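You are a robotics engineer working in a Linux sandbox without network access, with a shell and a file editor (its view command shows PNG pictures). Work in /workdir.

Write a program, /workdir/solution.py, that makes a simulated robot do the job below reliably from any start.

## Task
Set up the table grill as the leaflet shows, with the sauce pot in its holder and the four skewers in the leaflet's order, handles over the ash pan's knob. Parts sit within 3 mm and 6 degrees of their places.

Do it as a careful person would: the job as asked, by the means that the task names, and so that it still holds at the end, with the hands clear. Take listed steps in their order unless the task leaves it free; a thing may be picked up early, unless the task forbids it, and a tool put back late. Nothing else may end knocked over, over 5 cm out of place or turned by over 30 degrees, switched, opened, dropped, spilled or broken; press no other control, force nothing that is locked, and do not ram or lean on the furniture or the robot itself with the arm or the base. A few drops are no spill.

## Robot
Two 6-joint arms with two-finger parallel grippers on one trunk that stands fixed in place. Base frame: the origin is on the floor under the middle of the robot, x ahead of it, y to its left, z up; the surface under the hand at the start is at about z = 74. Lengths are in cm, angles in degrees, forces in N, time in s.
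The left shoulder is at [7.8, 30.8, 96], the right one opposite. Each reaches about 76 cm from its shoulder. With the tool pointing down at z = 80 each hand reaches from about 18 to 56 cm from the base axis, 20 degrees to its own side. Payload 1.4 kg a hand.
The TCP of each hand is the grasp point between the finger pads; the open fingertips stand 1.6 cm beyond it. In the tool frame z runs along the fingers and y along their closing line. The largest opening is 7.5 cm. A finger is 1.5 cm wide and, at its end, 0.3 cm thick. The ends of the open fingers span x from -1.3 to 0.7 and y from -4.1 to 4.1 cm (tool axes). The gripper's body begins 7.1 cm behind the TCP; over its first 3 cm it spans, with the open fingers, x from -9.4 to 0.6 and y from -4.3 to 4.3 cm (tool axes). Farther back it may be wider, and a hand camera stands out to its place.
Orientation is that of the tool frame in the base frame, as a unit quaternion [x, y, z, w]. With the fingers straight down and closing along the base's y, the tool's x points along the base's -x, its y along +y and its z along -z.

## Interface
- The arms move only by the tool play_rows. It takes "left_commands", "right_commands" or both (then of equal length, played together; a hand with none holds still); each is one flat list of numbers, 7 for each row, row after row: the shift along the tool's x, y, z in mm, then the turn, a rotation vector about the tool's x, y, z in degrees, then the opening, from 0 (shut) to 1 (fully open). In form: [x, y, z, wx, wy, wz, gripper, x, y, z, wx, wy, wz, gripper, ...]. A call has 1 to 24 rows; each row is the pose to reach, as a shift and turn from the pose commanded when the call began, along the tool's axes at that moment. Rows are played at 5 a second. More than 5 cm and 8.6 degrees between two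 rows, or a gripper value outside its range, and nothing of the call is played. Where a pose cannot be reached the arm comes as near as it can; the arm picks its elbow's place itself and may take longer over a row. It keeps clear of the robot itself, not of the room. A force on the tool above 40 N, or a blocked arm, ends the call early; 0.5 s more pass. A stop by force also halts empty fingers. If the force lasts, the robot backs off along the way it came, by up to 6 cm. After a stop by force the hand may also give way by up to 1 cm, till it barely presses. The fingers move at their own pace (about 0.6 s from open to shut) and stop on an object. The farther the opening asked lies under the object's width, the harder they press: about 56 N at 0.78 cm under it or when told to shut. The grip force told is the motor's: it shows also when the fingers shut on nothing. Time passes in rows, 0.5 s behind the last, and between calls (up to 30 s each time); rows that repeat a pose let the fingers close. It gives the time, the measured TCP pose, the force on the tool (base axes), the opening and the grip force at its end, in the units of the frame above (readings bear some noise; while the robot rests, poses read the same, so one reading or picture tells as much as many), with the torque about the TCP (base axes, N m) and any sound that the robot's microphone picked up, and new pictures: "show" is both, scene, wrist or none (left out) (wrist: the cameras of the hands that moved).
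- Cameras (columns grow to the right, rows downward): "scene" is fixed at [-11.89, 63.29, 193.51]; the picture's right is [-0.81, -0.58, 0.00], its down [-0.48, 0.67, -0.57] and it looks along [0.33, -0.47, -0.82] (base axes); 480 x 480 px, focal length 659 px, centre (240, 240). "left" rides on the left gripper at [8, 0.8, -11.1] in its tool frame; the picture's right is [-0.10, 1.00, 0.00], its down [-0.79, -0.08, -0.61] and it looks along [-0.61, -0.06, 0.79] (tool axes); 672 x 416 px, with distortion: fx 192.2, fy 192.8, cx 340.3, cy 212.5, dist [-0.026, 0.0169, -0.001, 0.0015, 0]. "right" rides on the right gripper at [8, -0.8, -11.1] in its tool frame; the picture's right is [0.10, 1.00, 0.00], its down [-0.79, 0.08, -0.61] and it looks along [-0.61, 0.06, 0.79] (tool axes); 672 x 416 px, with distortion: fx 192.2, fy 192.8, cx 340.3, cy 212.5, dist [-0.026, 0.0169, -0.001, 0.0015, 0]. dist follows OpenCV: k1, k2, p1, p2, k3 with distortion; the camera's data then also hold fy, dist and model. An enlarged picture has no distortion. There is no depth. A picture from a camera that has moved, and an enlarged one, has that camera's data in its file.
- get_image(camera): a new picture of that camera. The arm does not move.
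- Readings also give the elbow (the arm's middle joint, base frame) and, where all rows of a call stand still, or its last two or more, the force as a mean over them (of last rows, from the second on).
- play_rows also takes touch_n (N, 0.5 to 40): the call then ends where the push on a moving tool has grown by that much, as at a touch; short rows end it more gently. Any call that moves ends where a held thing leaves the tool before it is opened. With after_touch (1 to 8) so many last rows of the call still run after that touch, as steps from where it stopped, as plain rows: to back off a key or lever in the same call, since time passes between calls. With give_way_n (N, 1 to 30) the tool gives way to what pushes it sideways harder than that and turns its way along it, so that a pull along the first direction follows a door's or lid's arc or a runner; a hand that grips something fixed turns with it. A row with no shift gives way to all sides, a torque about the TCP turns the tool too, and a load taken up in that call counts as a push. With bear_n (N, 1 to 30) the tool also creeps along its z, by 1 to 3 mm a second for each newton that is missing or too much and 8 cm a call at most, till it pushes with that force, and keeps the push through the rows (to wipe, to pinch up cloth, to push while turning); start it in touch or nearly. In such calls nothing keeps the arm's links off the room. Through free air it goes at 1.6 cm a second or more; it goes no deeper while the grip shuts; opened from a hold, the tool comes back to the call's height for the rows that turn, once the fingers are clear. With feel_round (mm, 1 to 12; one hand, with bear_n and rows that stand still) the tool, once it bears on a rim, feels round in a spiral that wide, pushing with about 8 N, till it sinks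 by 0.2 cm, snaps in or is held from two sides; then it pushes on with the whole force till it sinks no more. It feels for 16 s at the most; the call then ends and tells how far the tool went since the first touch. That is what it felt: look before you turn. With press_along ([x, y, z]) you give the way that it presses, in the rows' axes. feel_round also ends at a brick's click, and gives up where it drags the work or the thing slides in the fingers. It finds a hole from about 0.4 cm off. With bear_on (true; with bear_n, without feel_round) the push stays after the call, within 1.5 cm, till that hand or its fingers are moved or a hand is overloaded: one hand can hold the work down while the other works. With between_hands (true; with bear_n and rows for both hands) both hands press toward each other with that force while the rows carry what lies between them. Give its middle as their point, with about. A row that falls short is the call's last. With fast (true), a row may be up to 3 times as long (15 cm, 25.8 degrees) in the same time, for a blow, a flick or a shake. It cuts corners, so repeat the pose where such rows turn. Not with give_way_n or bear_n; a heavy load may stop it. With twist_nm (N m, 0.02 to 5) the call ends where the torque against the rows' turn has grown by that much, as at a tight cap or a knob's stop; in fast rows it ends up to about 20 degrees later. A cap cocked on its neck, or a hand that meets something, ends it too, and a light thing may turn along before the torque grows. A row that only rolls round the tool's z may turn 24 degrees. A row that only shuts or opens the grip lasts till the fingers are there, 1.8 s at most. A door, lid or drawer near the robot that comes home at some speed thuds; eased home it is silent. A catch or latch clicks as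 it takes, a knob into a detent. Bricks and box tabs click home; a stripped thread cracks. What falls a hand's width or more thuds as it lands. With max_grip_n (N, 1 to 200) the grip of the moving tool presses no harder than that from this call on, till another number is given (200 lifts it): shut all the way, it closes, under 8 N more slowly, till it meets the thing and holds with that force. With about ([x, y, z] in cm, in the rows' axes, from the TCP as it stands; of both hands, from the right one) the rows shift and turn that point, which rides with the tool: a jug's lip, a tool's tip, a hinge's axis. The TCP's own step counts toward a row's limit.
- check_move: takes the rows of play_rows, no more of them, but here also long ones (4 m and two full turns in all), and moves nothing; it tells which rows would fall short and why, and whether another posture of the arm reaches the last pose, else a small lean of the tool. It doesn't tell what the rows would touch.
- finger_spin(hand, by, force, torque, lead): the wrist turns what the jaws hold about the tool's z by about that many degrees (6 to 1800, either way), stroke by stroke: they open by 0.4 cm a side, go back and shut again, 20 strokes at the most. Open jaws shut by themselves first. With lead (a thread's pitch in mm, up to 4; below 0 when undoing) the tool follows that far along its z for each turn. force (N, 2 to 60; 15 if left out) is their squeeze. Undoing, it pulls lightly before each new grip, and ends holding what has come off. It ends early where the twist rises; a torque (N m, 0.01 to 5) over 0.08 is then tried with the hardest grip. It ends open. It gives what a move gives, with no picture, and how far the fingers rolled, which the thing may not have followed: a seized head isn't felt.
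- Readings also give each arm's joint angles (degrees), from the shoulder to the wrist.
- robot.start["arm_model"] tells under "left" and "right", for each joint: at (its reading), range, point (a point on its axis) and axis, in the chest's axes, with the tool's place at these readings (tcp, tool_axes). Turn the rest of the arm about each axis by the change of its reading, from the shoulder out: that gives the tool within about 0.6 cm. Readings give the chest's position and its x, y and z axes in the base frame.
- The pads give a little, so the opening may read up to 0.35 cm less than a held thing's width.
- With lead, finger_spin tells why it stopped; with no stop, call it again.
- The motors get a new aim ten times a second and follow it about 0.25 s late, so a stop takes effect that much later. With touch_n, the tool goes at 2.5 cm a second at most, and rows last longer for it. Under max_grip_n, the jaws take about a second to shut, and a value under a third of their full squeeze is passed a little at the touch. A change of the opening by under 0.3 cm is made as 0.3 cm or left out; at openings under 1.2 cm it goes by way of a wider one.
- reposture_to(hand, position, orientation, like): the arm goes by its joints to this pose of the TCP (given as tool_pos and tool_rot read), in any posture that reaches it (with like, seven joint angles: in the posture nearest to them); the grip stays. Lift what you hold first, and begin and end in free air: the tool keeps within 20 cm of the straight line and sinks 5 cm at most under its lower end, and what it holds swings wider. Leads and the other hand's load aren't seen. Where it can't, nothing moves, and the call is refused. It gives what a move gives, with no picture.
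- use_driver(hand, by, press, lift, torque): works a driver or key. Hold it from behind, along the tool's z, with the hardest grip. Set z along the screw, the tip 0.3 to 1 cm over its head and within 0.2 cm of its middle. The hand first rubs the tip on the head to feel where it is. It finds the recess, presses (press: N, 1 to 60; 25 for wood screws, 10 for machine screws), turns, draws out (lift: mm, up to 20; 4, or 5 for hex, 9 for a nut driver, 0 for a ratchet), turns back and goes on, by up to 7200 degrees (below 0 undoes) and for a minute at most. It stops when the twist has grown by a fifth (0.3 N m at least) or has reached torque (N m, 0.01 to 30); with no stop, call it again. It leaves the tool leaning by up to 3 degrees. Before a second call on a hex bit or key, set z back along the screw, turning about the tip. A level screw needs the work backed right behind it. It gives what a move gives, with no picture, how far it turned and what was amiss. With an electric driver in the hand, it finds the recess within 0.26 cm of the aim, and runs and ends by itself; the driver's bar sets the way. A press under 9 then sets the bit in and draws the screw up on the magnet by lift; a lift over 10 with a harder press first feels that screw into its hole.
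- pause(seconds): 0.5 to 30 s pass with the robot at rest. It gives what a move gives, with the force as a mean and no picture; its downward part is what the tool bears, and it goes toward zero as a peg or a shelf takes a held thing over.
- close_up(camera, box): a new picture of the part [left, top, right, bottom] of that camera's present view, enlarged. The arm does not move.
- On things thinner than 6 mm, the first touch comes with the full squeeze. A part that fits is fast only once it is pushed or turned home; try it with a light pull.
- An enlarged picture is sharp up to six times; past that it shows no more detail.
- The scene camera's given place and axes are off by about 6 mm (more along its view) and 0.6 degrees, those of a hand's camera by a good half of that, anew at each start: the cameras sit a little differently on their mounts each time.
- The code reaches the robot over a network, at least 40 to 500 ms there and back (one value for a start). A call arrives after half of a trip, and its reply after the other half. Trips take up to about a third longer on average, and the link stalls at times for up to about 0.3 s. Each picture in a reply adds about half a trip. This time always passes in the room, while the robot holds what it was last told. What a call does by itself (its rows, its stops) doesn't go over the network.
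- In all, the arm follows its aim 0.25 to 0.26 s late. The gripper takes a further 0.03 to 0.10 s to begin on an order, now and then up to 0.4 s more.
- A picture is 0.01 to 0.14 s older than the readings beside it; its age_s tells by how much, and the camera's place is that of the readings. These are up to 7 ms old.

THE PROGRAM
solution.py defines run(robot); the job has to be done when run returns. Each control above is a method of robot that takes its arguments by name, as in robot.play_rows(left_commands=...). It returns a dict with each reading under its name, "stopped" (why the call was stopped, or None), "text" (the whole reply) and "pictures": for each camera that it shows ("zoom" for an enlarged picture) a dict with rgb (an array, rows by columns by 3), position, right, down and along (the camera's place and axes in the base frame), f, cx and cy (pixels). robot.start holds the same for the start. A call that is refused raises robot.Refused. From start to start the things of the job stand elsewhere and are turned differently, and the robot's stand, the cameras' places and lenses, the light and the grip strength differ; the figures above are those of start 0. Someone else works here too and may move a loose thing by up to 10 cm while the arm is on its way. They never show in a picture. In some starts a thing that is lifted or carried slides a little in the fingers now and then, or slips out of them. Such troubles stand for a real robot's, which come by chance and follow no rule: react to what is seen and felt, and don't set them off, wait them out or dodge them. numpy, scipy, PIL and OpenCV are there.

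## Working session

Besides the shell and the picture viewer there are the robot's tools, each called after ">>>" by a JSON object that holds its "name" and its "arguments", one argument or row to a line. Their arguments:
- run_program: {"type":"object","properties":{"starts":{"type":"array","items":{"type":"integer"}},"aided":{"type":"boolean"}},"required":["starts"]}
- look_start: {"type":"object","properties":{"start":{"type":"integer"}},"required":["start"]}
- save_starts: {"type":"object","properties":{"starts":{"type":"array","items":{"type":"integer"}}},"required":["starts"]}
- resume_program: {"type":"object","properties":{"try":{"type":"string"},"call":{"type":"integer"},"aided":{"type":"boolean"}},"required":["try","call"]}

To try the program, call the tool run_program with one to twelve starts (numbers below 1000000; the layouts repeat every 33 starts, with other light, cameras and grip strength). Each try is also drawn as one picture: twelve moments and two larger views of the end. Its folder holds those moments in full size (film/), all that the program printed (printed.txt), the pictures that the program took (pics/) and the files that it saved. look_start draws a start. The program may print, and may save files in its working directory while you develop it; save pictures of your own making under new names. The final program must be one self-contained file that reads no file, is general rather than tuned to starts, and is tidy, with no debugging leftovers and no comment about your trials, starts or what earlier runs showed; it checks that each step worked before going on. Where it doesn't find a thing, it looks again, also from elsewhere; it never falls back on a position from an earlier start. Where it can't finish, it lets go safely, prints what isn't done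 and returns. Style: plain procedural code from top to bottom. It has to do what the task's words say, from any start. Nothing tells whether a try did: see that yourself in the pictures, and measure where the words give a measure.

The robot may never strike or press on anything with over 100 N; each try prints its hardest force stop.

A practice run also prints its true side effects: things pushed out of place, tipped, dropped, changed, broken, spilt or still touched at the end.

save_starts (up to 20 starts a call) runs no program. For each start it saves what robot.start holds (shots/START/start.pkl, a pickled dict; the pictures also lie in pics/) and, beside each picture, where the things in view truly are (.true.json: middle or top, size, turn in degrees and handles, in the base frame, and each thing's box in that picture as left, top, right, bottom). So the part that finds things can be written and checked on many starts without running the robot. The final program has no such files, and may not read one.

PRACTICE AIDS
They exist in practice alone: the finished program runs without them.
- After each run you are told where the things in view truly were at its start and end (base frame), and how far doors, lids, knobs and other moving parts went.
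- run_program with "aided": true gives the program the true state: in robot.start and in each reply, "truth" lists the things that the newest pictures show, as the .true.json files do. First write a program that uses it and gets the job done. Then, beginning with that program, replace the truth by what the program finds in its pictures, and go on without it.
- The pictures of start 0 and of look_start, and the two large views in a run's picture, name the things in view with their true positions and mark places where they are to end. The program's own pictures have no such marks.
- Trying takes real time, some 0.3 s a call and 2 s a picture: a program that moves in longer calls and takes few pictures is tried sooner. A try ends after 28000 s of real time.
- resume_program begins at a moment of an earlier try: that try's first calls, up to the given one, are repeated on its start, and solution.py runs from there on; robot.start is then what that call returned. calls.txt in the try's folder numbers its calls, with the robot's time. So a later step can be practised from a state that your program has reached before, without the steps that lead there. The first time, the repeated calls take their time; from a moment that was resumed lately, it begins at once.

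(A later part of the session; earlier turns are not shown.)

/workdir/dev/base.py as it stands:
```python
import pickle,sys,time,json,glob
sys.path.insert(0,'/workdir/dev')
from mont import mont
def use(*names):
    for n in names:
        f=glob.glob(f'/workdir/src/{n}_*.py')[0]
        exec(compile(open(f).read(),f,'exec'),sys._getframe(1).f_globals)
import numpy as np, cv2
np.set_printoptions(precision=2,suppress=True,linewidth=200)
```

```bash
cd /workdir; cat src/i_look.py; cat src/c_things.py
```

```text
# ---------------------------------------------------------------- looking

TILES = ([0, 0, 336, 208], [336, 0, 672, 208])
VIEW_SLACK = np.array([0.6, 0.6, 0.6, 1.5, 1.5, 1.5])
REPEATS = {"grate": (1.805, 0, 0), "pepper": (0, 2.06, 0)}


def zoom(job, hand, window):
    return job.robot.close_up(camera=hand, box=[int(side) for side in window])["pictures"]["zoom"]


def cover_of(job, hand, tool):
    """What the two hands and the robot's platform hide from this hand's camera, in its tool's frame."""
    other = inv(tool) @ tool_pose(job, OTHER[hand])
    return hull(hand_solids(job.reply[hand + "_opening"], 0.25) + [carry(inv(tool), PLATFORM)]
                + [carry(other, solid) for solid in hand_solids(job.reply[OTHER[hand] + "_opening"], 0.25) + CAMERA_SOLIDS])


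def take_view(job, hand, windows, whole=True):
    shots = ([job.robot.get_image(camera=hand)["pictures"][hand]] if whole else []) + [zoom(job, hand, window) for window in windows]
    tool = tool_pose(job, hand)
    return {"hand": hand, "joints": read_joints(job.reply, hand), "tool": tool, "guess": tool, "slack": VIEW_SLACK,
            "cover": cover_of(job, hand, tool), "pictures": [prepare(shot, job.mount[hand]) for shot in shots]}


def window_on(job, hand, points, least=170):
    """The part of the hand's picture that shows these points."""
    pixels = project(job.lens[hand], carry(inv(tool_pose(job, hand) @ job.mount[hand]), points))
    low, high = np.clip([pixels.min(0) - 12, pixels.max(0) + 12], 0, [672, 416])
    size = np.array([1, 416 / 672]) * np.clip(np.max((high - low) * [1, 672 / 416]), least, 400)
    corner = np.clip((low + high - size) / 2, 0, [672, 416] - size)
    return [*corner, *(corner + size)]


def outline_points(job, hand, names):
    """Points on the named things that the hand does not hide from its camera."""
    tool = tool_pose(job, hand)
    points = np.vstack([carry(where(job, name), SKIN[name]) for name in names])
    seen = carry(inv(tool @ job.mount[hand]), points)
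    shown = in_frame(job.lens[hand], seen) & (seen[:, 1] < 0.25 * seen[:, 2])
    return points[shown] if shown.any() else points


def align(job, view, pictures):
    """The view's tool, turned so that the edges of the things on the table lie about where the pictures have edges."""
    camera, steps = view["tool"] @ pictures[0]["mount"], np.arange(-4, 4.1, 0.5)
    turns = np.array(list(itertools.product(steps, steps, (-2, -1, 0, 1, 2))))
    R, scores, total = Rotation.from_rotvec(turns, degrees=True).as_matrix().astype(np.float32), 0, 1e-6
    for picture in pictures:
        rows = []
        for name, T in standing(job, job.lost):
            index = edges_in_view(picture, camera, SHAPES[name], T, blockers_of(job, view, [name]))
            seen, _, _, lengths = edge_lines(picture, inv(camera) @ T, SHAPES[name], index)
            rows += list(np.c_[seen, SHAPES[name]["runs"][index] @ (inv(camera) @ T)[:3, :3].T, lengths * (0.3 if name == "grate" else 1)])
        if len(rows) > 30:
            rows = np.array(rows, np.float32)
            length = rows[:, 6].sum()
            rows = rows[np.searchsorted(np.cumsum(rows[:, 6]), (np.arange(300) + 0.5) / 300 * length)]
            scores += edge_scores(picture, 1 if picture["f"] < 300 else 2, rows[:, :3] @ R, rows[:, 3:6] @ R).mean(1) * length
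            total += length
    return camera @ pose(R[np.argmax(scores / total - 0.002 * np.sum(turns ** 2, 1))]) @ inv(pictures[0]["mount"])


def register(job, view, pictures, tries=6):
    """Find the pose of the view's tool among the things on the table, as they are known."""
    names = [name for name, _ in standing(job, job.lost)]
    rigid, rng, best = {name: [0.01] * 6 for name in names}, np.random.default_rng(0), (-1, view["tool"])
    for k in range(tries):
        start = {**view, "tool": view["guess"] @ shift(*rng.normal(0, 0.6 * (k > 0), 3)), "pictures": pictures}
        start["tool"] = start["tool"] if k == 1 else align(job, start, pictures)
        poses, shares = match(job, [start], names, (0.7, 0.6, 0.5, 0.4, 0.3, 0.25), slack=rigid)
        mark = sum(share * length for share, length in shares.values()) / (sum(length for _, length in shares.values()) + 1)
        best = max(best, (mark, poses[0]), key=lambda pair: pair[0])
        if mark > 0.7:
            break
    TRACE('  register', k, best[0], to_six(inv(view["guess"]) @ best[1]))
    view["tool"] = best[1]


def rivals_of(job, name):
    """Other places of a thing that look much like its known one, each with the lead that it needs: a rail may lean in its
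    sockets, and the grate's bars and the pieces of pepper repeat."""
    if name in RAILS:
        return [(nearest_seat(job, name) @ shift(0, 0, abs(a) / 7) @ spin(0, a) @ shift(0, 0, -abs(a) / 7), 0.08 + 0.05 * (a != 0))
                for a in (0, -4, 4, -8, 8)]
    return [(job.place[name] @ shift(*np.multiply(REPEATS[name], s)), 0.04) for s in (-1, 1)]


def follow_rivals(job, views, name, share):
    """Take a rival place for a thing if the views fit clearly better that way."""
    found = [(max(share, 0.34), job.place[name])]
    slack = {name: (0.1, 0.08, 0.05, 1.0, 0.1, 0.4)} if name in RAILS else None
    for job.place[name], lead in rivals_of(job, name):
        poses, shares = match(job, steadied(views, 0.005), [name], (0.2, 0.15, 0.1, 0.08), slack=slack)
        found.append((shares.get(name, [0])[0] - lead, job.place[name] @ inv(where(job, name)) @ poses[name]))
    best, job.place[name] = max(found, key=lambda trial: trial[0])
    if best > found[0][0]: TRACE('  RIVAL', name, np.array([t[0] for t in found]), to_six(inv(found[0][1]) @ job.place[name]))
    return best > found[0][0]


def follow_slide(job, views, name):
    """Allow for a held thing having slid or swung between the fingers, if the views fit clearly better that way."""
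    views, held, tool = steadied(views, 0.005), job.place[name], views[0]["tool"]
    slides = np.array([shift(x, 0, z) @ spin(1, a) for x in np.arange(-0.9, 1, 0.3) for z in np.arange(-0.9, 1.6, 0.3) for a in np.arange(-30, 31, 2)])
    poses, found = tool @ slides @ held, []
    for T in [tool @ held, *poses[best_apart(poses, edge_votes(job, views, name, poses, 1), 3, 0.8, 5)]]:
        job.place[name] = inv(tool) @ T
        slack = {name: (0.3, 0.03, 0.3, 0.3, 3, 0.3)} if found else None
        fitted, shares = match(job, views, [name], (0.3, 0.25, 0.2, 0.15, 0.1, 0.08), slack=slack)
        share, length = shares.get(name, (0, 0))
        found.append((share - 0.05 * gap(inv(held), inv(fitted[name]) @ tool)[0], length, inv(tool) @ fitted[name]))
        if found[0][0] > 0.72:
            break
    share, length, _ = found[0]
    better = [trial for trial in found if trial[1] > max(0.7 * length, 350) and trial[0] > max(share + 0.03 + 50 / trial[1], 0.45)]
    job.place[name] = max(better, key=lambda trial: trial[0])[2] if better else held
    if better: TRACE('  SLID', name, np.array([t[0] for t in found]), to_six(job.place[name] @ inv(held)))
    return bool(better)


def check_blade(job, views, name):
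    """Note whether a skewer's blade lies flat or stands on its edge."""
    T, solid, sums = where(job, name), hull([solid for colour, solid in SHAPES[name]["parts"] if colour != "mirror"]), np.full((2, 2), 1e-6)
    for view, (k, P) in itertools.product(views, enumerate((T, T @ spin(1, 90)))):
        picture = view["pictures"][-1]
        camera = view["tool"] @ picture["mount"]
        index = edges_in_view(picture, camera, BLADE, P, blockers_of(job, view, [name]) + [(solid, T)])
        if len(index):
            _, pixels, runs, lengths = edge_lines(picture, inv(camera) @ P, BLADE, index)
            sums[k] += find_edges(picture, pixels, runs, 1.2)[1] @ lengths, lengths.sum()
    flat_share, edge_share = sums[:, 0] / sums[:, 1]
    TRACE('  blade', name, flat_share, edge_share, sums[:, 1])
    if sums[:, 1].min() > 100 and abs(flat_share - edge_share) > 0.1:
        job.on_edge[name] = edge_share > flat_share


def take_views(job, hand, focus):
    """A view with a close-up of the focus; at the grill, the other hand adds one from where it stands by."""
    views, other = [take_view(job, hand, [window_on(job, hand, outline_points(job, hand, focus))])], OTHER[hand]
    if any(name in with_load(job, "grill") for name in focus) and overlooks(job, other, tool_pose(job, other)):
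        points = np.vstack([carry(where(job, name), SKIN[name]) for name in {"grill", *focus}])
        views.append(take_view(job, other, [window_on(job, other, points, 112)], other in job.travelled))
    return views


def look(job, hand, focus):
    """Improve all poses by new views of the focus; things that are not where they were are sought in them.

    Returns the names of the things that they show in their known places.
    """
    views, load = take_views(job, hand, focus), held_by(job, hand)
    names, fine = [name for name in job.place if name not in job.lost], (0.5, 0.4, 0.3, 0.25, 0.2, 0.15, 0.1, 0.08)
    for again in (False, True):
        for view in views[::-1]:
            doubt = min(0.15 + np.abs(view["joints"] - job.last_seen_at.get(view["hand"], 999)).max() / 60, 0.6)
            if view["hand"] in job.travelled or again and view["hand"] == hand:
                doubt, view["slack"] = 1.0, VIEW_SLACK
                register(job, view, view["pictures"][:1 if view["hand"] == hand else 2], 4)
            view["slack"] = VIEW_SLACK * doubt
        slack = {name: slack_of(job, name, doubt) for name in names}
        poses, shares = match(job, views, names, fine, slack=slack)
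        fitted = [{**view, "tool": poses[k]} for k, view in enumerate(views)]
        doubtful = [name for name in RAILS if job.on.get(name) == "grill" and load != "grill" and shares.get(name, [1])[0] < 0.55]
        doubtful += [name for name in REPEATS if name in focus and job.on[name] != "grill" and shares.get(name, [1])[0] < 0.8]
        changed = [follow_rivals(job, fitted, name, shares[name][0]) for name in doubtful if shares[name][1] > 600]
        if load and load != "grill" and shares.get(load, (0, 0))[0] < 0.72:
            changed.append(follow_slide(job, fitted, load))
        if any(changed):
            poses, shares = match(job, fitted, names, fine[2:], slack=slack)
        seen = [name for name in shares if shares[name][0] > (0.3 if name in (*RAILS, "skewer rest") else 0.42)]
        if set(focus) <= {*seen, load} or doubt == 1:
            break
    wanted = {*focus, *(job.on[name] for name in focus if name not in seen)}
    missed = [name for name, (share, length) in shares.items() if name not in seen and (name in wanted or share < 0.22 and length > 700)]
    if missed:
        poses, _ = match(job, fitted, seen, (0.3, 0.2, 0.1, 0.08), slack=slack)
    near = {*focus, *(job.on[name] for name in focus)}
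    adopt(job, views, poses, [name for name in seen if name in near or job.on[name] == "grill" or plainly_seen(*shares[name])])
    for view in views:
        learn_error(job, view)
        job.travelled.discard(view["hand"])
    job.unsure -= set(seen) & set(focus)
    for name in set(seen) & set(focus) & set(FOODS):
        if job.on[name] == "grill":
            check_blade(job, views, name)
    TRACE_LOOK(job, views, shares, focus)
    for name in missed:
        if job.on[name] is None or name in focus and job.on[name] in RACKS:
            job.lost.update(with_load(job, name))
            seek(job, views, name)
    return seen


def seek(job, views, name):
    """Search the views for a lost thing near its last place, and for what it carried."""
    if enter(job, views, name, job.place.get(name) if job.on.get(name) is None else where(job, name)):
        job.lost -= set(with_load(job, name))
    return name in job.place and name not in job.lost


def viewpoint(job, target, turn=0):
    """The hand and the tool's pose for a good view of a point on the table; turn picks among several."""
    hand = "left" if (target[1] > -4) != (turn % 3 == 2 and abs(target[1]) < 25) else "right"
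    hand = OTHER[hand] if held_by(job, hand) else hand
    away = unit(np.r_[target[:2] - [6, 30 * SIDE[hand]], 0])
    tools = np.array([aimed(hand, np.r_[(target - away * back)[:2], z], tilt, (0, 30, 0, -30)[turn % 4])
                      for back in np.arange(-4, 40, 4.0) for z in (96, 100, 104) for tilt in (0, 10, 20, 30)])
    seen = (np.linalg.inv(tools @ job.mount[hand]) @ np.r_[target, 1])[:, :3]
    cost = np.abs(seen[:, 1] / seen[:, 2] + 0.33) * 8 + np.abs(np.linalg.norm(seen, axis=1) - 36) / 8 + reach_cost(job, hand, tools, 0)
    cost[headroom(job, hand, tools, 4) < 3] = np.inf
    return hand, tools[cost.argmin()]


def search(job, name):
    """Look for a thing from several sides: round its last place if it had one, and else all over the table."""
    last = [where(job, name)[:3, 3] * [1, 1, 0] + [0, 0, TABLE]] * 3 if name in job.place else []
    for turn, target in enumerate(last + [np.array([x, y, TABLE]) for x, y in ((45, -45), (45, -8), (45, 30), (65, 15), (65, -30), (30, -20))]):
        hand, T = viewpoint(job, target, turn if turn < len(last) else 0)
        job.opening[hand] = 7.5
        go(job, hand, T)
        view = take_view(job, hand, TILES)
        register(job, view, view["pictures"])
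        improve(job, [view])
        learn_error(job, view)
        if enter(job, [view], name) if turn >= len(last) else seek(job, [view], name):
            job.lost -= set(with_load(job, name))
            return
    raise RuntimeError(f"the {name} is not to be found")


def learn_mount(job, hand, pictures):
    """Where the camera truly sits on the hand, from close-ups of the open fingertips."""
    ties = [(None, "tool", np.eye(4), [0.001] * 6), (None, "tips", np.eye(4), (0.4, 0.4, 0.4, 0.05, 0.05, 0.05))]
    shape = fingertips_shape()
    sightings = [(picture, "tool", "tips", shape, ()) for picture in pictures]
    trials = [fit({"tool": np.eye(4), "tips": shift(*guess)}, ties, sightings, (0.3, 0.25, 0.2, 0.15, 0.1, 0.07, 0.05, 0.05))
              for guess in itertools.product((-0.9, -0.3, 0.3, 0.9), (-0.5, 0, 0.5), (-0.7, 0, 0.7))]
    poses, shares = max(trials, key=lambda trial: trial[1]["tips"][0])
    TRACE('mount', hand, to_six(poses["tips"]), shares)
    if shares["tips"][0] > 0.5:
        job.mount[hand] = inv(poses["tips"]) @ job.mount[hand]


def survey(job, sideways):
    """Find the things from two poses of each hand. Returns the views."""
    near, far = [], []
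    for hand in SIDE:
        views, tips = [], []
        for x, z, tilt in ((27, 105, 12), (42, 108, 24)):
            go(job, hand, shift(x, sideways * SIDE[hand], z) @ spin(1, -tilt) @ DOWN)
            views.append(take_view(job, hand, TILES, False))
            tips.append(prepare(zoom(job, hand, [230, 160, 450, 296]), job.mount[hand]))
        learn_mount(job, hand, tips)
        for picture in views[0]["pictures"] + views[1]["pictures"]:
            picture["mount"] = job.mount[hand]
        learn_wood(job, views[0])
        near.append(views[0])
        far.append(views[1])
    TRACE_SAVE('survey', job, (near, far))
    return take_in(job, near, far)


def take_in(job, near, far):
    views = anchor(job, [{**view, "slack": (0.5, 0.5, 0.5, 3, 3, 3)} for view in far])
    if views:
        improve(job, views, (0.6, 0.5, 0.4, 0.3, 0.3, 0.2))
        for view in views:
            learn_error(job, view)
        for view in near:
            if view["hand"] in job.last_seen_at:
                view["tool"] = view["guess"] = corrected(view["hand"], job.error[view["hand"]], view["joints"])
                view["slack"] = (0.3, 0.3, 0.3, 0.8, 0.8, 0.8)
                register(job, view, view["pictures"])
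                views.append(view)
        improve(job, views)
        for name in THINGS[1:]:
            enter(job, views, name)
    return views


# The foods' printed colours against the paper: brightness, red over green and green over blue (logarithms).
PRINTED = {"sausage": (-0.8, 0.45, 0.05), "maize": (-0.65, 0.2, 0.45), "pepper": (-0.9, -0.15, 0.2), "cheese": (-0.25, 0.02, 0.12)}


def printed_order(view, picture, leaflet):
    """How badly the colours fit in the last panel of a leaflet in this pose, and its four foods from left to right."""
    u, w = np.meshgrid(np.arange(7, 26, 0.1), np.arange(15, -1, -0.1))
    seen = carry(inv(view["tool"] @ picture["mount"]) @ leaflet @ BOARD, np.stack([u, 0 * u, w], -1))
    shown = in_frame(picture, seen)
    if shown.mean() < 0.4:
        return np.inf, None
    tint = tints(sample(picture["tones"][0], project(picture, seen)))
    paper = shown & (tint[..., 0] > np.percentile(tint[shown][:, 0], 50))
    patches = cv2.blur(tint - np.median(tint[paper], 0), (5, 13)) + 9 * ~shown[..., None]
    misfit = {food: np.sum(((patches - colour) / [0.3, 0.1, 0.1]) ** 2, -1) for food, colour in PRINTED.items()}
    return min((sum(misfit[food][:, k * step:k * step + 130] for k, food in enumerate(order)).min(), order)
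               for order in itertools.permutations(FOODS) for step in range(12, 18))


def best_reading(views, leaflet):
    return min((printed_order(view, picture, leaflet) for view in views for picture in view["pictures"]), key=lambda reading: reading[0])


def read_order(job, views):
    """Read the skewers' order in these views; where they don't show it clearly, look at the leaflet from other places."""
    for turn in range(7):
        misfit, order = best_reading(views, where(job, "leaflet"))
        TRACE('order', misfit, order)
        if misfit < 3 + 0.7 * turn:
            return order
        panel = carry(where(job, "leaflet") @ BOARD, [(u, 0, w) for u in (7, 24) for w in (0, 15)])
        hand, T = viewpoint(job, panel.mean(0), turn)
        go(job, hand, T)
        views = [take_view(job, hand, [window_on(job, hand, panel)])]
        register(job, views[0], views[0]["pictures"][:1])
        if turn == 0 or not enter(job, views, "leaflet"):
            improve(job, views)
    raise RuntimeError("the leaflet cannot be read")
# ---------------------------------------------------------------- the things of the job, each in its own frame

def grill_shape():
    """Origin on the table under the box; x toward the pot's holder, the slot for the ash pan on the -y side."""
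    parts = [("red", box(-11, 11, -6.5, 6.5, 1.12, 1.4)), ("red", box(-11, 11, 6.13, 6.5, 1.4, 9.2)),
             ("red", box(-7.75, 7.75, -6.5, -6.13, 3.88, 9.2)),
             ("black", rod(16, 0, 2.8, 4.6, 5.72, sides=28)), ("black", box(11, 13.4, -0.97, 0.97, 4.1, 4.8))]
    rings = [rod(16, 0, 2.52, 4.6, 5.72, sides=28)]
    for s in (-1, 1):
        parts += [("red", box(s * 10.63, s * 11, -6.13, 6.13, 1.4, 9.2)), ("red", box(s * 7.75, s * 11, -6.5, -6.13, 1.4, 9.2)),
                  ("black", box(s * 7.75, s * 10.63, -6.13, 6.13, 1.4, 4.58))]
        parts += [("black", rod(s * 11.8, y, 0.9, 6.66, 9.2, sides=16)) for y in (-5, 5)]
        rings += [rod(s * 11.8, y, 0.63, 6.66, 9.2, sides=12) for y in (-5, 5)]
    return make_shape(parts, rings)


def pan_shape():
    """Origin at the foot of the front plate's back; the tray runs along +y, the knob along -y."""
    rim = [(-7.55, 0), (7.55, 0), (7.55, 11.1), (6.65, 12), (-6.65, 12), (-7.55, 11.1)]
    parts = [("steel", box(-8.4, 8.4, -0.3, 0, 0, 2.8)), ("steel", prism(rim, 0, 0.35)),
             ("brown", box(-1.28, 1.28, -3.28, -0.3, 0.6, 2.4))]
    return make_shape(parts + [("steel", wall(rim[i - 1], rim[i], 0.26, 0.35, 1.78)) for i in range(6)])


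def grate_shape():
    parts = [("black", box(-9.65, 9.65, -0.37, 0.37, 0, 0.42)), ("black", box(-1.95, 1.95, -0.35, 0.35, 0.42, 3.18))]
    for s in (-1, 1):
        parts += [("black", box(-10.2, 10.2, s * 5.05, s * 5.8, 0, 0.42)), ("black", box(s * 9.65, s * 10.2, -5.05, 5.05, 0, 0.42))]
    parts += [("black", box(x - 0.28, x + 0.28, -5.05, 5.05, 0, 0.42)) for x in 1.805 * np.arange(-4.5, 5)]
    return make_shape(parts, step=0.6)


def notched_plate(half, foot, top, y):
    """The solids of an upright plate with four notches for skewers."""
    floor = top - 1.42
    solids = [prism([(-half, foot), (half, foot), (half, floor), (-half, floor)], y - 0.15, y + 0.15, 1)]
    for k in range(5):
        a, b = (k - 2.5) * 4.8, (k - 1.5) * 4.8
        outline = [(a + 0.5, floor), (a + 0.5, top - 0.77), (a + 1.09, top)] if k else [(-half, floor), (-half, top)]
        outline += [(b - 1.09, top), (b - 0.5, top - 0.77), (b - 0.5, floor)] if k < 4 else [(half, top), (half, floor)]
        solids.append(prism(outline, y - 0.15, y + 0.15, 1))
    return [("mirror", solid) for solid in solids]


def rail_shape():
    """Origin midway between the lower ends of its two pins."""
    return make_shape(notched_plate(11.8, 2.82, 5.98, 0) + [("mirror", solid) for x in (-11.8, 11.8) for solid in
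                      (rod(x, 0, 0.38, 0.4, 6, sides=12), rod(x, 0, 0.38, 0.4, 0, scale=0.5, sides=12))])


def stand_shape():
    holes = [rod(x, y, 0.52, 0, 2, sides=12) for x in (-11.8, 11.8) for y in (-2.2, 2.2)]
    return make_shape([("brown", box(-13.5, 13.5, -3.4, 3.4, 0, 2))], holes)


def rest_shape():
    return make_shape([("brown", box(-11.38, 11.38, -6, 6, 0, 1.25))]
                      + notched_plate(11.38, 1.25, 4.57, -5) + notched_plate(11.38, 1.25, 4.57, 5))


def pot_shape():
    return make_shape([("blue", rod(0, 0, 2.1, 0, 4.35, scale=2.47 / 2.1, sides=32))])


def skewer_shape(food):
    """Origin in the middle of the food; the blade lies flat and points along +y."""
    parts = [("handle", rod(0, 0, 0.8, -14.13, -7.9, 1, sides=16)), ("mirror", box(-0.35, 0.35, -7.5, 7.6, -0.1, 0.1))]
    parts += [("handle", rod(0, 0, 0.8, a, b, 1, 0.75, sides=16)) for a, b in ((-14.13, -14.53), (-7.9, -7.5))]
    if food == "maize":
        parts.append(("yellow", rod(0, 0, 1.45, -3.92, 3.92, 1, sides=16)))
    if food == "cheese":
        parts.append(("cream", box(-1.3, 1.3, -3.88, 3.88, -0.9, 0.9)))
    if food == "pepper":
        parts += [("green", box(-1.15, 1.15, y - 0.72, y + 0.72, -1.15, 1.15)) for y in 2.06 * np.arange(-1.5, 2)]
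    if food == "sausage":
        for y in (-1.95, 1.95):
            parts += [("red", rod(0, 0, 1.37, y - 1.05, y + 1.05, 1, sides=16))]
            parts += [("red", rod(0, 0, 1.37, y + s * 1.05, y + s * 1.94, 1, 0.63, sides=16)) for s in (-1, 1)]
    return make_shape(parts)


BLADE = make_shape([("mirror", box(-0.35, 0.35, a, b, -0.12, 0.12)) for a, b in ((-7.5, -3.9), (3.9, 7.6))], step=0.15)
BOARD = shift(0, -9.65, 0) @ spin(0, -28)


def leaflet_shape():
    """Origin under the middle of its easel; the board faces -y, and BOARD is the frame of its printed face."""
    shape = make_shape([("paper", carry(BOARD, box(-21, 21, 0, 0.3, 0, 29.7)))], step=0.8)
    shape["bulk"] = [box(-21, 21, 2.33 * k - 9.65, 9.65, 0, 4.4 * k + 4.4) for k in range(6)]
    return shape


FOODS = ("sausage", "maize", "pepper", "cheese")
SLOTS = (-7.2, -2.4, 2.4, 7.2)
RAILS = ("first rail", "second rail")
RACKS = ("rail stand", "skewer rest")
THINGS = ("grill", "ash pan", *RACKS, "grate", "pot", "leaflet", *RAILS, *FOODS)
SHAPES = {"grill": grill_shape(), "ash pan": pan_shape(), "grate": grate_shape(), "rail stand": stand_shape(),
          "skewer rest": rest_shape(), "pot": pot_shape(), "leaflet": leaflet_shape(), **{name: rail_shape() for name in RAILS},
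          **{food: skewer_shape(food) for food in FOODS}}


def finger_solids(opening, grow=0.0):
    """The two fingers in the tool's frame; each cut gives z, the front's x, the back's x and the thickness."""
    cuts = [(1.55 + grow, 0.52, -0.65, 0.25), (0.6, 0.52, -1.56, 0.45), (-1, 0.62, -2.65, 0.6), (-2.5, 0.79, -3.57, 0.98),
            (-4, 0.94, -4.59, 1.45), (-5.5, 1.1, -7.1, 1.9), (-6.9, 1.1, -10, 2.7)]
    inner, solids = opening / 2 - grow, []
    for s in (-1, 1):
        rings = [[(front + grow, s * inner, z), (back - grow, s * inner, z), (back - grow, s * (inner + 0.2 + 2 * grow), z),
                  (front + grow, s * (inner + thick + 2 * grow), z)] for z, front, back, thick in cuts]
        solids += [np.array(rings[i:i + 2]) for i in range(len(cuts) - 1)]
    return solids


def hand_solids(opening, grow=0.0):
    return finger_solids(opening, grow) + [box(-9.6, 1.0, -4.5, 4.5, -9.3, -6.9), rod(-4.4, 0, 3.2, -27, -9.3, sides=8)]


CAMERA_SOLIDS = [box(7.7, 9.9, -2, 2, -13.2, -11), box(-1.5, 7.7, -1.2, 1.2, -13.2, -11.6)]


def fingertips_shape():
    """The ends of the open fingers; black as they are, only their outline shows."""
    shape = make_shape([("black", solid) for k, solid in enumerate(finger_solids(7.5)) if k % 6 < 4], step=0.2)
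    ends = shape["points"][:, 2] > -3.9
    return {**shape, **{key: shape[key][ends] for key in ("points", "runs", "lengths", "n1", "n2")}, "sharp": np.zeros(ends.sum(), bool)}
```

```bash
cd /workdir; cat src/d_fit.py; cat dev/lib.py; cat dev/trace.py; cat dev/show2.py
```

```text
# ---------------------------------------------------------------- fitting shapes to the edges in pictures

def given_pose(shot):
    u, _, v = np.linalg.svd(np.c_[shot["right"], shot["down"], shot["along"]])
    return pose(u @ v, shot["position"])


def prepare(shot, mount):
    """A picture without distortion, with its lens, its camera's pose on the tool and a pyramid for edge search."""
    rgb, f, cx, cy = shot["rgb"], shot["f"], shot["cx"] - 0.5, shot["cy"] - 0.5
    if "dist" in shot:
        lens, f = np.array([[f, 0, cx], [0, shot["fy"], cy], [0, 0, 1]]), 1.1 * f
        ideal = np.array([[f, 0, cx], [0, f, cy], [0, 0, 1]])
        grid = cv2.initUndistortRectifyMap(lens, np.array(shot["dist"]), None, ideal, rgb.shape[1::-1], cv2.CV_32FC1)
        rgb = cv2.remap(rgb, *grid, cv2.INTER_LINEAR, borderMode=cv2.BORDER_REPLICATE)
    tone = rgb.astype(np.float32)
    return {"rgb": rgb, "f": f, "centre": np.array([cx, cy]), "mount": mount, "size": np.array(rgb.shape[1::-1]),
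            "tones": [cv2.GaussianBlur(tone, (0, 0), s) for s in (0.8, 1.6, 3.2)]}


def project(picture, seen):
    """Pixels of points given in the camera's axes."""
    return picture["f"] * seen[..., :2] / np.maximum(seen[..., 2:], 0.5) + picture["centre"]


def in_frame(picture, seen, border=3):
    pixels = project(picture, seen)
    return (seen[..., 2] > 1.5) & np.all((pixels > border) & (pixels < picture["size"] - 1 - border), -1)


def sample(image, pixels):
    grid = pixels.reshape(-1, pixels.shape[-2], 2).astype(np.float32)
    parts = [cv2.remap(image, grid[i:i + 30000], None, cv2.INTER_LINEAR, borderMode=cv2.BORDER_REPLICATE)
             for i in range(0, len(grid), 30000)]
    return np.concatenate(parts).reshape(pixels.shape[:-1] + image.shape[2:])


def hidden(eye, points, blockers, slack=0.08):
    """Which points are hidden from the eye by one of the (shape, pose) pairs."""
    result = np.zeros(len(points), bool)
    rays = points - eye
    lengths = np.linalg.norm(rays, axis=1)
    for shape, T in blockers:
        middle = carry(T, shape["middle"]) - eye
        reach = np.clip(rays @ middle / lengths ** 2, 0, 1)
        near = np.flatnonzero(~result & (np.linalg.norm(rays * reach[:, None] - middle, axis=1) < shape["radius"]))
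        if len(near):
            planes = shape["planes"].astype(np.float32)
            start = planes[:, :3] @ carry(inv(T), eye).astype(np.float32) + planes[:, 3] + 0.01
            rate = (rays[near] @ T[:3, :3]).astype(np.float32) @ planes[:, :3].T
            rate[np.abs(rate) < 1e-6] = 1e-6
            t = -start / rate
            enter = np.maximum.reduceat(np.where(rate < 0, t, 0), shape["starts"], 1)
            leave = np.minimum.reduceat(np.where(rate > 0, t, 1), shape["starts"], 1)
            result[near] = np.any(enter < np.minimum(leave, 1 - slack / lengths[near, None]), 1)
    return result


def edges_in_view(picture, camera, shape, T, blockers):
    """Indices of the shape's edge points that the picture should show."""
    eye = carry(inv(T), camera[:3, 3])
    rays = unit(eye - shape["points"])
    a, b = np.sum(rays * shape["n1"], 1), np.sum(rays * shape["n2"], 1)
    shown = (a * b < 0) | (shape["sharp"] & (a > 0) & (b > 0))
    shown &= np.abs(np.sum(rays * shape["runs"], 1)) < 0.985
    index = np.flatnonzero(shown & in_frame(picture, carry(inv(camera) @ T, shape["points"])))
    return index[~hidden(camera[:3, 3], carry(T, shape["points"][index]), [(shape, T)] + list(blockers))]


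def edge_lines(picture, V, shape, index):
    """Pixel, direction and length in the picture of each edge point; V is the shape's pose in the camera."""
    seen = carry(V, shape["points"][index])
    pixels = project(picture, seen)
    runs = (project(picture, seen + 0.01 * shape["runs"][index] @ V[:3, :3].T) - pixels) * 100
    return seen, pixels, unit(runs), np.linalg.norm(runs, axis=1) * shape["lengths"][index]


def edge_strength(image, pixels, runs, offsets, stride):
    """The step in colour across each pixel's run at these offsets, and the brightness there."""
    across = runs[:, ::-1] * [1, -1]
    steps = np.r_[offsets[0] - stride, offsets, offsets[-1] + stride]
    line = pixels[:, None] + across[:, None] * steps[:, None]
    a, b, c = (sample(image, line + runs[:, None] * k * stride) for k in (-1.5, 0, 1.5))
    mean = (a + b + c) / 3
    strength = np.linalg.norm(mean[:, 2:] - mean[:, :-2], axis=2)
    strength = np.maximum(strength - 0.7 * np.linalg.norm(c - a, axis=2)[:, 1:-1], 0)
    return strength, mean[:, 1:-1].mean(2) + 25


def find_edges(picture, pixels, runs, spread):
    """For each pixel the offset across its run to the likeliest edge, and how much that edge counts."""
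    level = 0 if spread < 3.5 else 1 if spread < 9 else 2
    stride = 2.0 ** level
    offsets = np.arange(-np.ceil(2.5 * spread / stride) - 1, np.ceil(2.5 * spread / stride) + 2) * stride
    g, light = edge_strength(picture["tones"][level], pixels, runs, offsets, stride)
    before, here, after = g[:, :-2], g[:, 1:-1], g[:, 2:]
    exact = offsets[1:-1] + stride * np.clip(0.5 * (after - before) / np.maximum(2 * here - before - after, 1e-6), -1, 1)
    worth = (here >= before) * (here > after) * here ** 2 / (here ** 2 + (0.1 * light[:, 1:-1]) ** 2)
    worth *= np.exp(-0.5 * (exact / spread) ** 2)
    best = worth.argmax(1)
    rows = np.arange(len(best))
    return exact[rows, best], worth[rows, best]


def fit(poses, ties, sightings, spreads):
    """Move the named poses so that the shapes' edges meet the pictures' edges.

    ties: (a, b, pose of b in a, its six uncertainties); a is None for the base frame.
    sightings: (picture, name of the tool that took it, name of a thing, its shape, (shape, name) pairs that may hide it).
    spreads: how far to search in each round, in cm at the thing.
    Returns the poses, and for each thing the share of its edges that are matched and their length in pixels.
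    """
    poses, names = dict(poses), list(poses)
    slot = {name: slice(6 * i, 6 * i + 6) for i, name in enumerate(names)}
    shown = {}
    for turn, spread in enumerate(spreads):
        H, g = np.eye(6 * len(names)) * 1e-6, np.zeros(6 * len(names))
        matched = {}
        for a, b, T, sigma in ties:
            now = poses[b] if a is None else inv(poses[a]) @ poses[b]
            J = np.zeros((6, len(g)))
            J[:, slot[b]] = np.eye(6)
            if a is not None:
                back = inv(now)
                J[:3, slot[a]] = -np.c_[back[:3, :3], np.radians(np.cross(back[:3, 3], back[:3, :3].T).T)]
                J[3:, slot[a]] = -np.c_[np.zeros((3, 3)), back[:3, :3]]
            J /= np.array(sigma)[:, None]
            H += J.T @ J
            g += J.T @ (to_six(inv(now) @ T) / sigma)
        for k, (picture, eye, name, shape, cover) in enumerate(sightings):
            camera = poses[eye] @ picture["mount"]
            if turn % 4 == 0:
                shown[k] = edges_in_view(picture, camera, shape, poses[name], [(s, poses[n]) for s, n in cover])
            if len(shown[k]) < 5:
                continue
            V = inv(camera) @ poses[name]
            seen, pixels, runs, lengths = edge_lines(picture, V, shape, shown[k])
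            scale = picture["f"] / np.maximum(seen[:, 2], 2.0)
            reach = float(np.clip(spread * np.median(scale), 1.0, 24.0))
            offset, worth = find_edges(picture, pixels, runs, reach)
            across = runs[:, ::-1] * [1, -1]
            pull = np.c_[across, -np.sum(across * seen[:, :2], 1) / np.maximum(seen[:, 2], 2.0)] * scale[:, None]
            own, back = pull @ V[:3, :3], -pull @ picture["mount"][:3, :3].T
            J = np.c_[own, np.radians(np.cross(shape["points"][shown[k]], own)),
                      back, np.radians(np.cross(carry(picture["mount"], seen), back))]
            weight = worth * lengths / scale / 4 / ((0.3 + 0.25 * reach) ** 2 + (0.06 * scale) ** 2)
            both = np.r_[slot[name], slot[eye]]
            H[np.ix_(both, both)] += J.T @ (J * weight[:, None])
            g[both] += J.T @ (weight * offset)
            matched[name] = matched.get(name, 0) + np.array([worth @ lengths, lengths.sum()])
        step = np.linalg.solve(H, g)
        for name in names:
            poses[name] = poses[name] @ from_six(step[slot[name]])
    return poses, {name: (m[0] / m[1], m[1]) for name, m in matched.items()}


def edge_maps(picture, level):
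    """For eight directions of an edge, how much of such an edge lies at or near each pixel."""
    if ("maps", level) not in picture:
        tone, stride = picture["tones"][level], 2 ** level
        gx, gy = (cv2.Sobel(tone, cv2.CV_32F, a, b)[::stride, ::stride] * stride / 4 for a, b in ((1, 0), (0, 1)))
        light = tone[::stride, ::stride].mean(2) + 25
        maps = []
        for angle in np.arange(8) * np.pi / 8:
            c, s = np.float32(np.cos(angle)), np.float32(np.sin(angle))
            g = np.maximum(np.linalg.norm(gy * c - gx * s, axis=2) - np.linalg.norm(gx * c + gy * s, axis=2), 0) / light
            g = g ** 2 / (g ** 2 + 0.15 ** 2)
            maps.append(g - 0.5 * cv2.GaussianBlur(g, (0, 0), 4))
        picture["maps", level] = np.pad(maps, ((0, 0), (1, 1), (1, 1)))
    return picture["maps", level]


def edge_scores(picture, level, seen, runs):
    """The edge maps' values under points in the camera's axes, which run in the given directions."""
    maps = edge_maps(picture, level)
    pixels = project(picture, seen)
    along = runs[..., :2] * seen[..., 2:] - seen[..., :2] * runs[..., 2:]
    bins = np.rint(np.arctan2(along[..., 1], along[..., 0]) * 8 / np.pi).astype(int) % 8
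    cells = np.clip(np.rint(pixels / 2 ** level + 1), 0, np.array(maps.shape[:0:-1]) - 1).astype(int)
    return maps[bins, cells[..., 1], cells[..., 0]]


# Mean and spread of brightness, red over green and green over blue (logarithms), against the table's wood.
COLOURS = {"red": (-0.9, 0.65, -0.05, 0.55, 0.22, 0.12), "steel": (0.0, -0.19, -0.21, 0.45, 0.07, 0.08),
           "brown": (-0.85, 0.14, -0.08, 0.4, 0.07, 0.07), "black": (-1.0, -0.06, -0.13, 0.35, 0.07, 0.08),
           "blue": (-1.0, -0.5, -0.6, 0.4, 0.25, 0.17), "handle": (-0.38, 0.32, 0.06, 0.3, 0.08, 0.08),
           "yellow": (-0.05, 0.05, 0.7, 0.4, 0.12, 0.28), "cream": (0.25, -0.13, -0.12, 0.3, 0.07, 0.08),
           "green": (-0.8, -0.48, 0.38, 0.55, 0.18, 0.22), "paper": (0.05, -0.09, -0.16, 0.3, 0.06, 0.06),
           "wood": (-0.15, 0.0, 0.0, 0.35, 0.045, 0.055)}


def tints(rgb):
    return np.log(rgb + 8) @ np.array([[1 / 3, 1, 0], [1 / 3, -1, 1], [1 / 3, 0, -1]], np.float32)


def likeness(tint, colour):
    model = np.array(COLOURS[colour], np.float32)
    return np.exp(-0.5 * np.sum(((tint - model[:3]) / model[3:]) ** 2, -1))


def colour_maps(picture, wood):
    """For each colour, how surely each pixel has it, at half the picture's size and with a blank border."""
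    if "colours" not in picture:
        tint = tints(picture["tones"][0][::2, ::2]) - wood
        like = np.array([likeness(tint, colour) for colour in COLOURS])
        sure = like / (like + like[-1] + 0.03)
        sure[-1] = like[-1] / (like[-1] + 0.1)
        picture["colours"] = np.pad(sure, ((0, 0), (1, 1), (1, 1)))
    return picture["colours"]


def colour_scores(picture, maps, seen, colours):
    cells = np.clip(project(picture, seen) / 2 + 1.5, 0, np.array(maps.shape[:0:-1]) - 1).astype(int)
    return maps[colours, cells[..., 1], cells[..., 0]]
from base import *
import glob as _g
for _f in sorted(_g.glob('/workdir/src/*.py')): exec(compile(open(_f).read(),_f,'exec'))
from mot1 import true_poses,overlay,start_truth
VERB=[]
def TRACE(*a): VERB.append(' '.join(('%.2f'%x if isinstance(x,(float,np.floating)) else str(x)) for x in a))
def TRACE_LOOK(*a): pass
def TRACE_SAVE(*a): pass
def TRACE_STATE(*a): pass
def revive(v):
    for p in v['pictures']:
        if p['rgb'].ndim<3: p['rgb']=cv2.imdecode(p['rgb'],1)
        t=p['rgb'].astype(np.float32);p['tones']=[cv2.GaussianBlur(t,(0,0),s) for s in (0.8,1.6,3.2)]
    return v
def rd(run,s): return glob.glob(f'/workdir/runs/{int(run):03d}_*{s}')[0] if not os.path.exists(f'/workdir/runs/{int(run):03d}_start{s}') else f'/workdir/runs/{int(run):03d}_start{s}'
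import os
def load_look(run,s,n):
    st,v,tr=pickle.load(open(rd(run,s)+f"/look{n}.pkl","rb"));v["more"]=[revive(w) for w in v.get("more",[])];return SimpleNamespace(**{'unsure':set(),'handled':set(),**st}),revive(v),tr
def load_views(run,s,tag='survey'):
    st,vs,tr=pickle.load(open(rd(run,s)+f'/{tag}.pkl','rb'));return SimpleNamespace(**{'unsure':set(),'handled':set(),**st}),[[revive(v) for v in x] for x in vs]
def draw(job,v,scale=1):
    return [np.ascontiguousarray(overlay(p,v['tool']@p['mount'],[(SHAPES[n],where(job,n)) for n in job.place],scale,[(v['cover'],v['tool'])])) for p in v['pictures']]
# development only
import pickle as _pk, time as _tm, sys as _sys, copy as _cp
_sys.path.insert(0,'/workdir/dev')
np.set_printoptions(precision=2,suppress=True,linewidth=220)
_T0=_tm.time(); _N=[0]; _TRUTH={}; _CALLS=[0]; _JOB=[None]
def TRACE(*a):
    t=_JOB[0].reply['t'] if _JOB[0] else 0
    open('trace.txt','a').write('[%d %.0f %.0f] '%(_CALLS[0],t,_tm.time()-_T0)+' '.join(('%.2f'%x if isinstance(x,(float,np.floating)) else str(x)) for x in a)+'\n')
class _Spy:
    def __init__(s,r): s.r=r; s.start=r.start; s.Refused=r.Refused
    def __getattr__(s,k):
        def f(**kw):
            _CALLS[0]+=1; r=getattr(s.r,k)(**kw)
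            if r.get('truth') is not None and k=='get_image': _TRUTH['now']=r['truth'] if _TRUTH.get('fresh',1) else _TRUTH['now']+[t for t in r['truth'] if t not in _TRUTH['now']]; _TRUTH['fresh']=0
            if k=='play_rows': _TRUTH['fresh']=1
            if r.get('sound'): TRACE('SOUND',r['sound'])
            elif k=='play_rows':
                extra=[l for l in r['text'].split('\n') if l and not l.startswith(('stops so far','t:','left_','right_','chest','left joints allow','right joints allow'))]
                if extra: TRACE('TEXT',extra)
            return r
        return f
def TRACE_START(job): job.robot=_Spy(job.robot); _JOB[0]=job
def _slim(v): return {**v,'pictures':[{k:x for k,x in p.items() if k in('rgb','f','centre','mount','size')} for p in v['pictures']]}
def _state(job): return {k:_cp.deepcopy(v) for k,v in vars(job).items() if k not in('robot','reply','lens')}|{'reply':{k:v for k,v in job.reply.items() if k not in('pictures',)},'lens':{h:{k:p[k] for k in('f','centre','size')} for h,p in job.lens.items()}}
def TRACE_SAVE(tag,job,views):
    _pk.dump((_state(job),[[_slim(v) for v in vs] for vs in views],_TRUTH.get('now')),open(f'{tag}.pkl','wb'))
def TRACE_STATE(job,tag): _pk.dump(_state(job),open(f'state_{_CALLS[0]}.pkl','wb')); TRACE('STATE',tag)
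def TRACE_LOOK(job,views,shares,focus):
    view=views[0]
    from mot1 import true_poses
    _N[0]+=1; o=''
    tr=_TRUTH.get('now')
    if tr:
        W=true_poses(tr); ref=[n for n in focus if n in W and n not in RAILS and job.on[n] not in SIDE]; ref.sort(key=lambda n:n!='grill')
        for n in focus:
            for t in tr:
                if ref and n!=ref[0]:
                    for m,T in true_poses([t]).items():
                        if (m==n or (m in RAILS and n in RAILS)):
                            X=inv(W[ref[0]])@T; Y=inv(where(job,ref[0]))@where(job,n)
                            mid=np.r_[SHAPES[n]['middle'],1]; c=(inv(W[ref[0]])@np.r_[t['centre'],1])[:3]; d=(Y@mid)[:3]-c
                            if np.linalg.norm(d)<2.5: o+=f' | {n} true {c} err {d} yaw {(yaw_of(Y)-yaw_of(X)+90)%180-90:.1f} tilt {t["tilt"]} est {np.degrees(np.arccos(min(1,Y[2,2]))):.1f}'
    TRACE('look',_N[0],''.join(v['hand'][0] for v in views),'corr %.2f %.1f'%gap(view['guess'],view['tool']),' '.join('%s%s %.2f/%d'%('*'*(n in focus),n[:5],*shares[n]) for n in shares if n in focus or (shares[n][0]<0.5 and shares[n][1]>200)),o)
    st=_state(job); vs=[_slim(v) for v in views]
    for p in [p for v in vs for p in v['pictures']]: p['rgb']=cv2.imencode('.jpg',p['rgb'],[1,95])[1]
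    v=vs[0]; v['more']=vs[1:]
    _pk.dump((st,v,tr),open(f'look{_N[0]}.pkl','wb'))
def TRACE_RESUME(job):
    import os
    if job.reply['t']>1 and os.path.exists('/workdir/dev/resume.pkl'):
        st=_pk.load(open('/workdir/dev/resume.pkl','rb'))
        for k,v in st.items():
            if k not in('reply',): setattr(job,k,v)
from lib import *
run,s=sys.argv[1:3];ims=[];lab=[]
for n in sys.argv[3:]:
    job,v,tr=load_look(run,int(s),n.rstrip('rw'));k=0 if 'w' in n else 1
    ims.append(v['pictures'][k]['rgb'][::-1,::-1,::-1] if 'r' in n else draw(job,v)[k][::-1,::-1]);lab.append(n)
mont(ims,2,'/workdir/view/a.png',1,lab)
```

```bash
cd /workdir/dev; ./py show2.py 33 130 45 45r 69 69r 90 91; cat mot1.py | head -40
```

```text
from base import *
use('a','b','c','d','e')
def read_pose(r,h): return pose(Rotation.from_quat(r[h+'_tool_rot']).as_matrix(),r[h+'_tool_pos'])
def six(q): return np.delete(np.array(q,float),2)
def row(C,T,g):
    v=to_six(inv(C)@T); return list(v[:3]*10)+list(v[3:])+[g]
def fk(h,q): return arm_frames(h,q)[-1]
def jpath(h,A,B,sp=4.0,sr=7.5):
    qa,qb=joints_for(h,A),joints_for(h,B)
    assert joint_room(qb)>0,qb
    for n in range(1,200):
        P=[fk(h,qa+(qb-qa)*k/n) for k in range(n+1)]
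        d=np.array([gap(P[k+1],P[k]) for k in range(n)]).max(0)
        if d[0]<sp and d[1]<sr: return P[1:]
def lpath(A,B,sp=2.0,sr=4):
    d,a=gap(A,B); n=int(max(d/sp,a/sr))+1
    return [blend(A,B,(k+1)/n) for k in range(n)]
class M: pass
def init(robot):
    M.robot=robot; M.r=robot.start; M.cmd={h:read_pose(robot.start,h) for h in SIDE}; M.g={h:1.0 for h in SIDE}
def play(h,P,**kw):
    for i in range(0,len(P),24):
        Q=P[i:i+24]
        M.r=M.robot.play_rows(**{h+'_commands':[float(x) for T in Q for x in row(M.cmd[h],T,M.g[h])]},**kw)
        M.cmd[h]=Q[-1]
        if M.r['stopped']: print('STOP',M.r['stopped']); M.cmd[h]=read_pose(M.r,h); break
    return M.r
def goto(h,T,**kw): return play(h,jpath(h,M.cmd[h],T),**kw)
def tool(h,p,tilt=0,roll=0,az=None,lean=0):
    if az is None: az=np.degrees(np.arctan2(p[1]-30*SIDE[h],p[0]-6))
    return shift(*p)@spin(2,az)@spin(1,-tilt)@spin(0,lean)@spin(2,roll)@DOWN
NAMES={'table grill':'grill','ash pan':'ash pan','fire grate':'grate','rail stand':'rail stand','skewer rest':'skewer rest','sauce pot':'pot','sausage skewer':'sausage','maize skewer':'maize','pepper skewer':'pepper','cheese skewer':'cheese'}
def true_poses(things):
    out={}
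    for t in things:
        n=t['name'];T=flat(*t['centre'][:2],t['yaw'],t['centre'][2]-t['size'][2]/2)
        if n=='table grill': T=T@shift(-3.05,0,0)
        if n=='ash pan': T=T@shift(0,-4.55,0)
        if n=='rail stand': T=T@spin(2,90)
        if n.endswith('skewer'): T=flat(*t['centre'][:2],t['yaw'],t['centre'][2])@shift(0,3.45,0)
```

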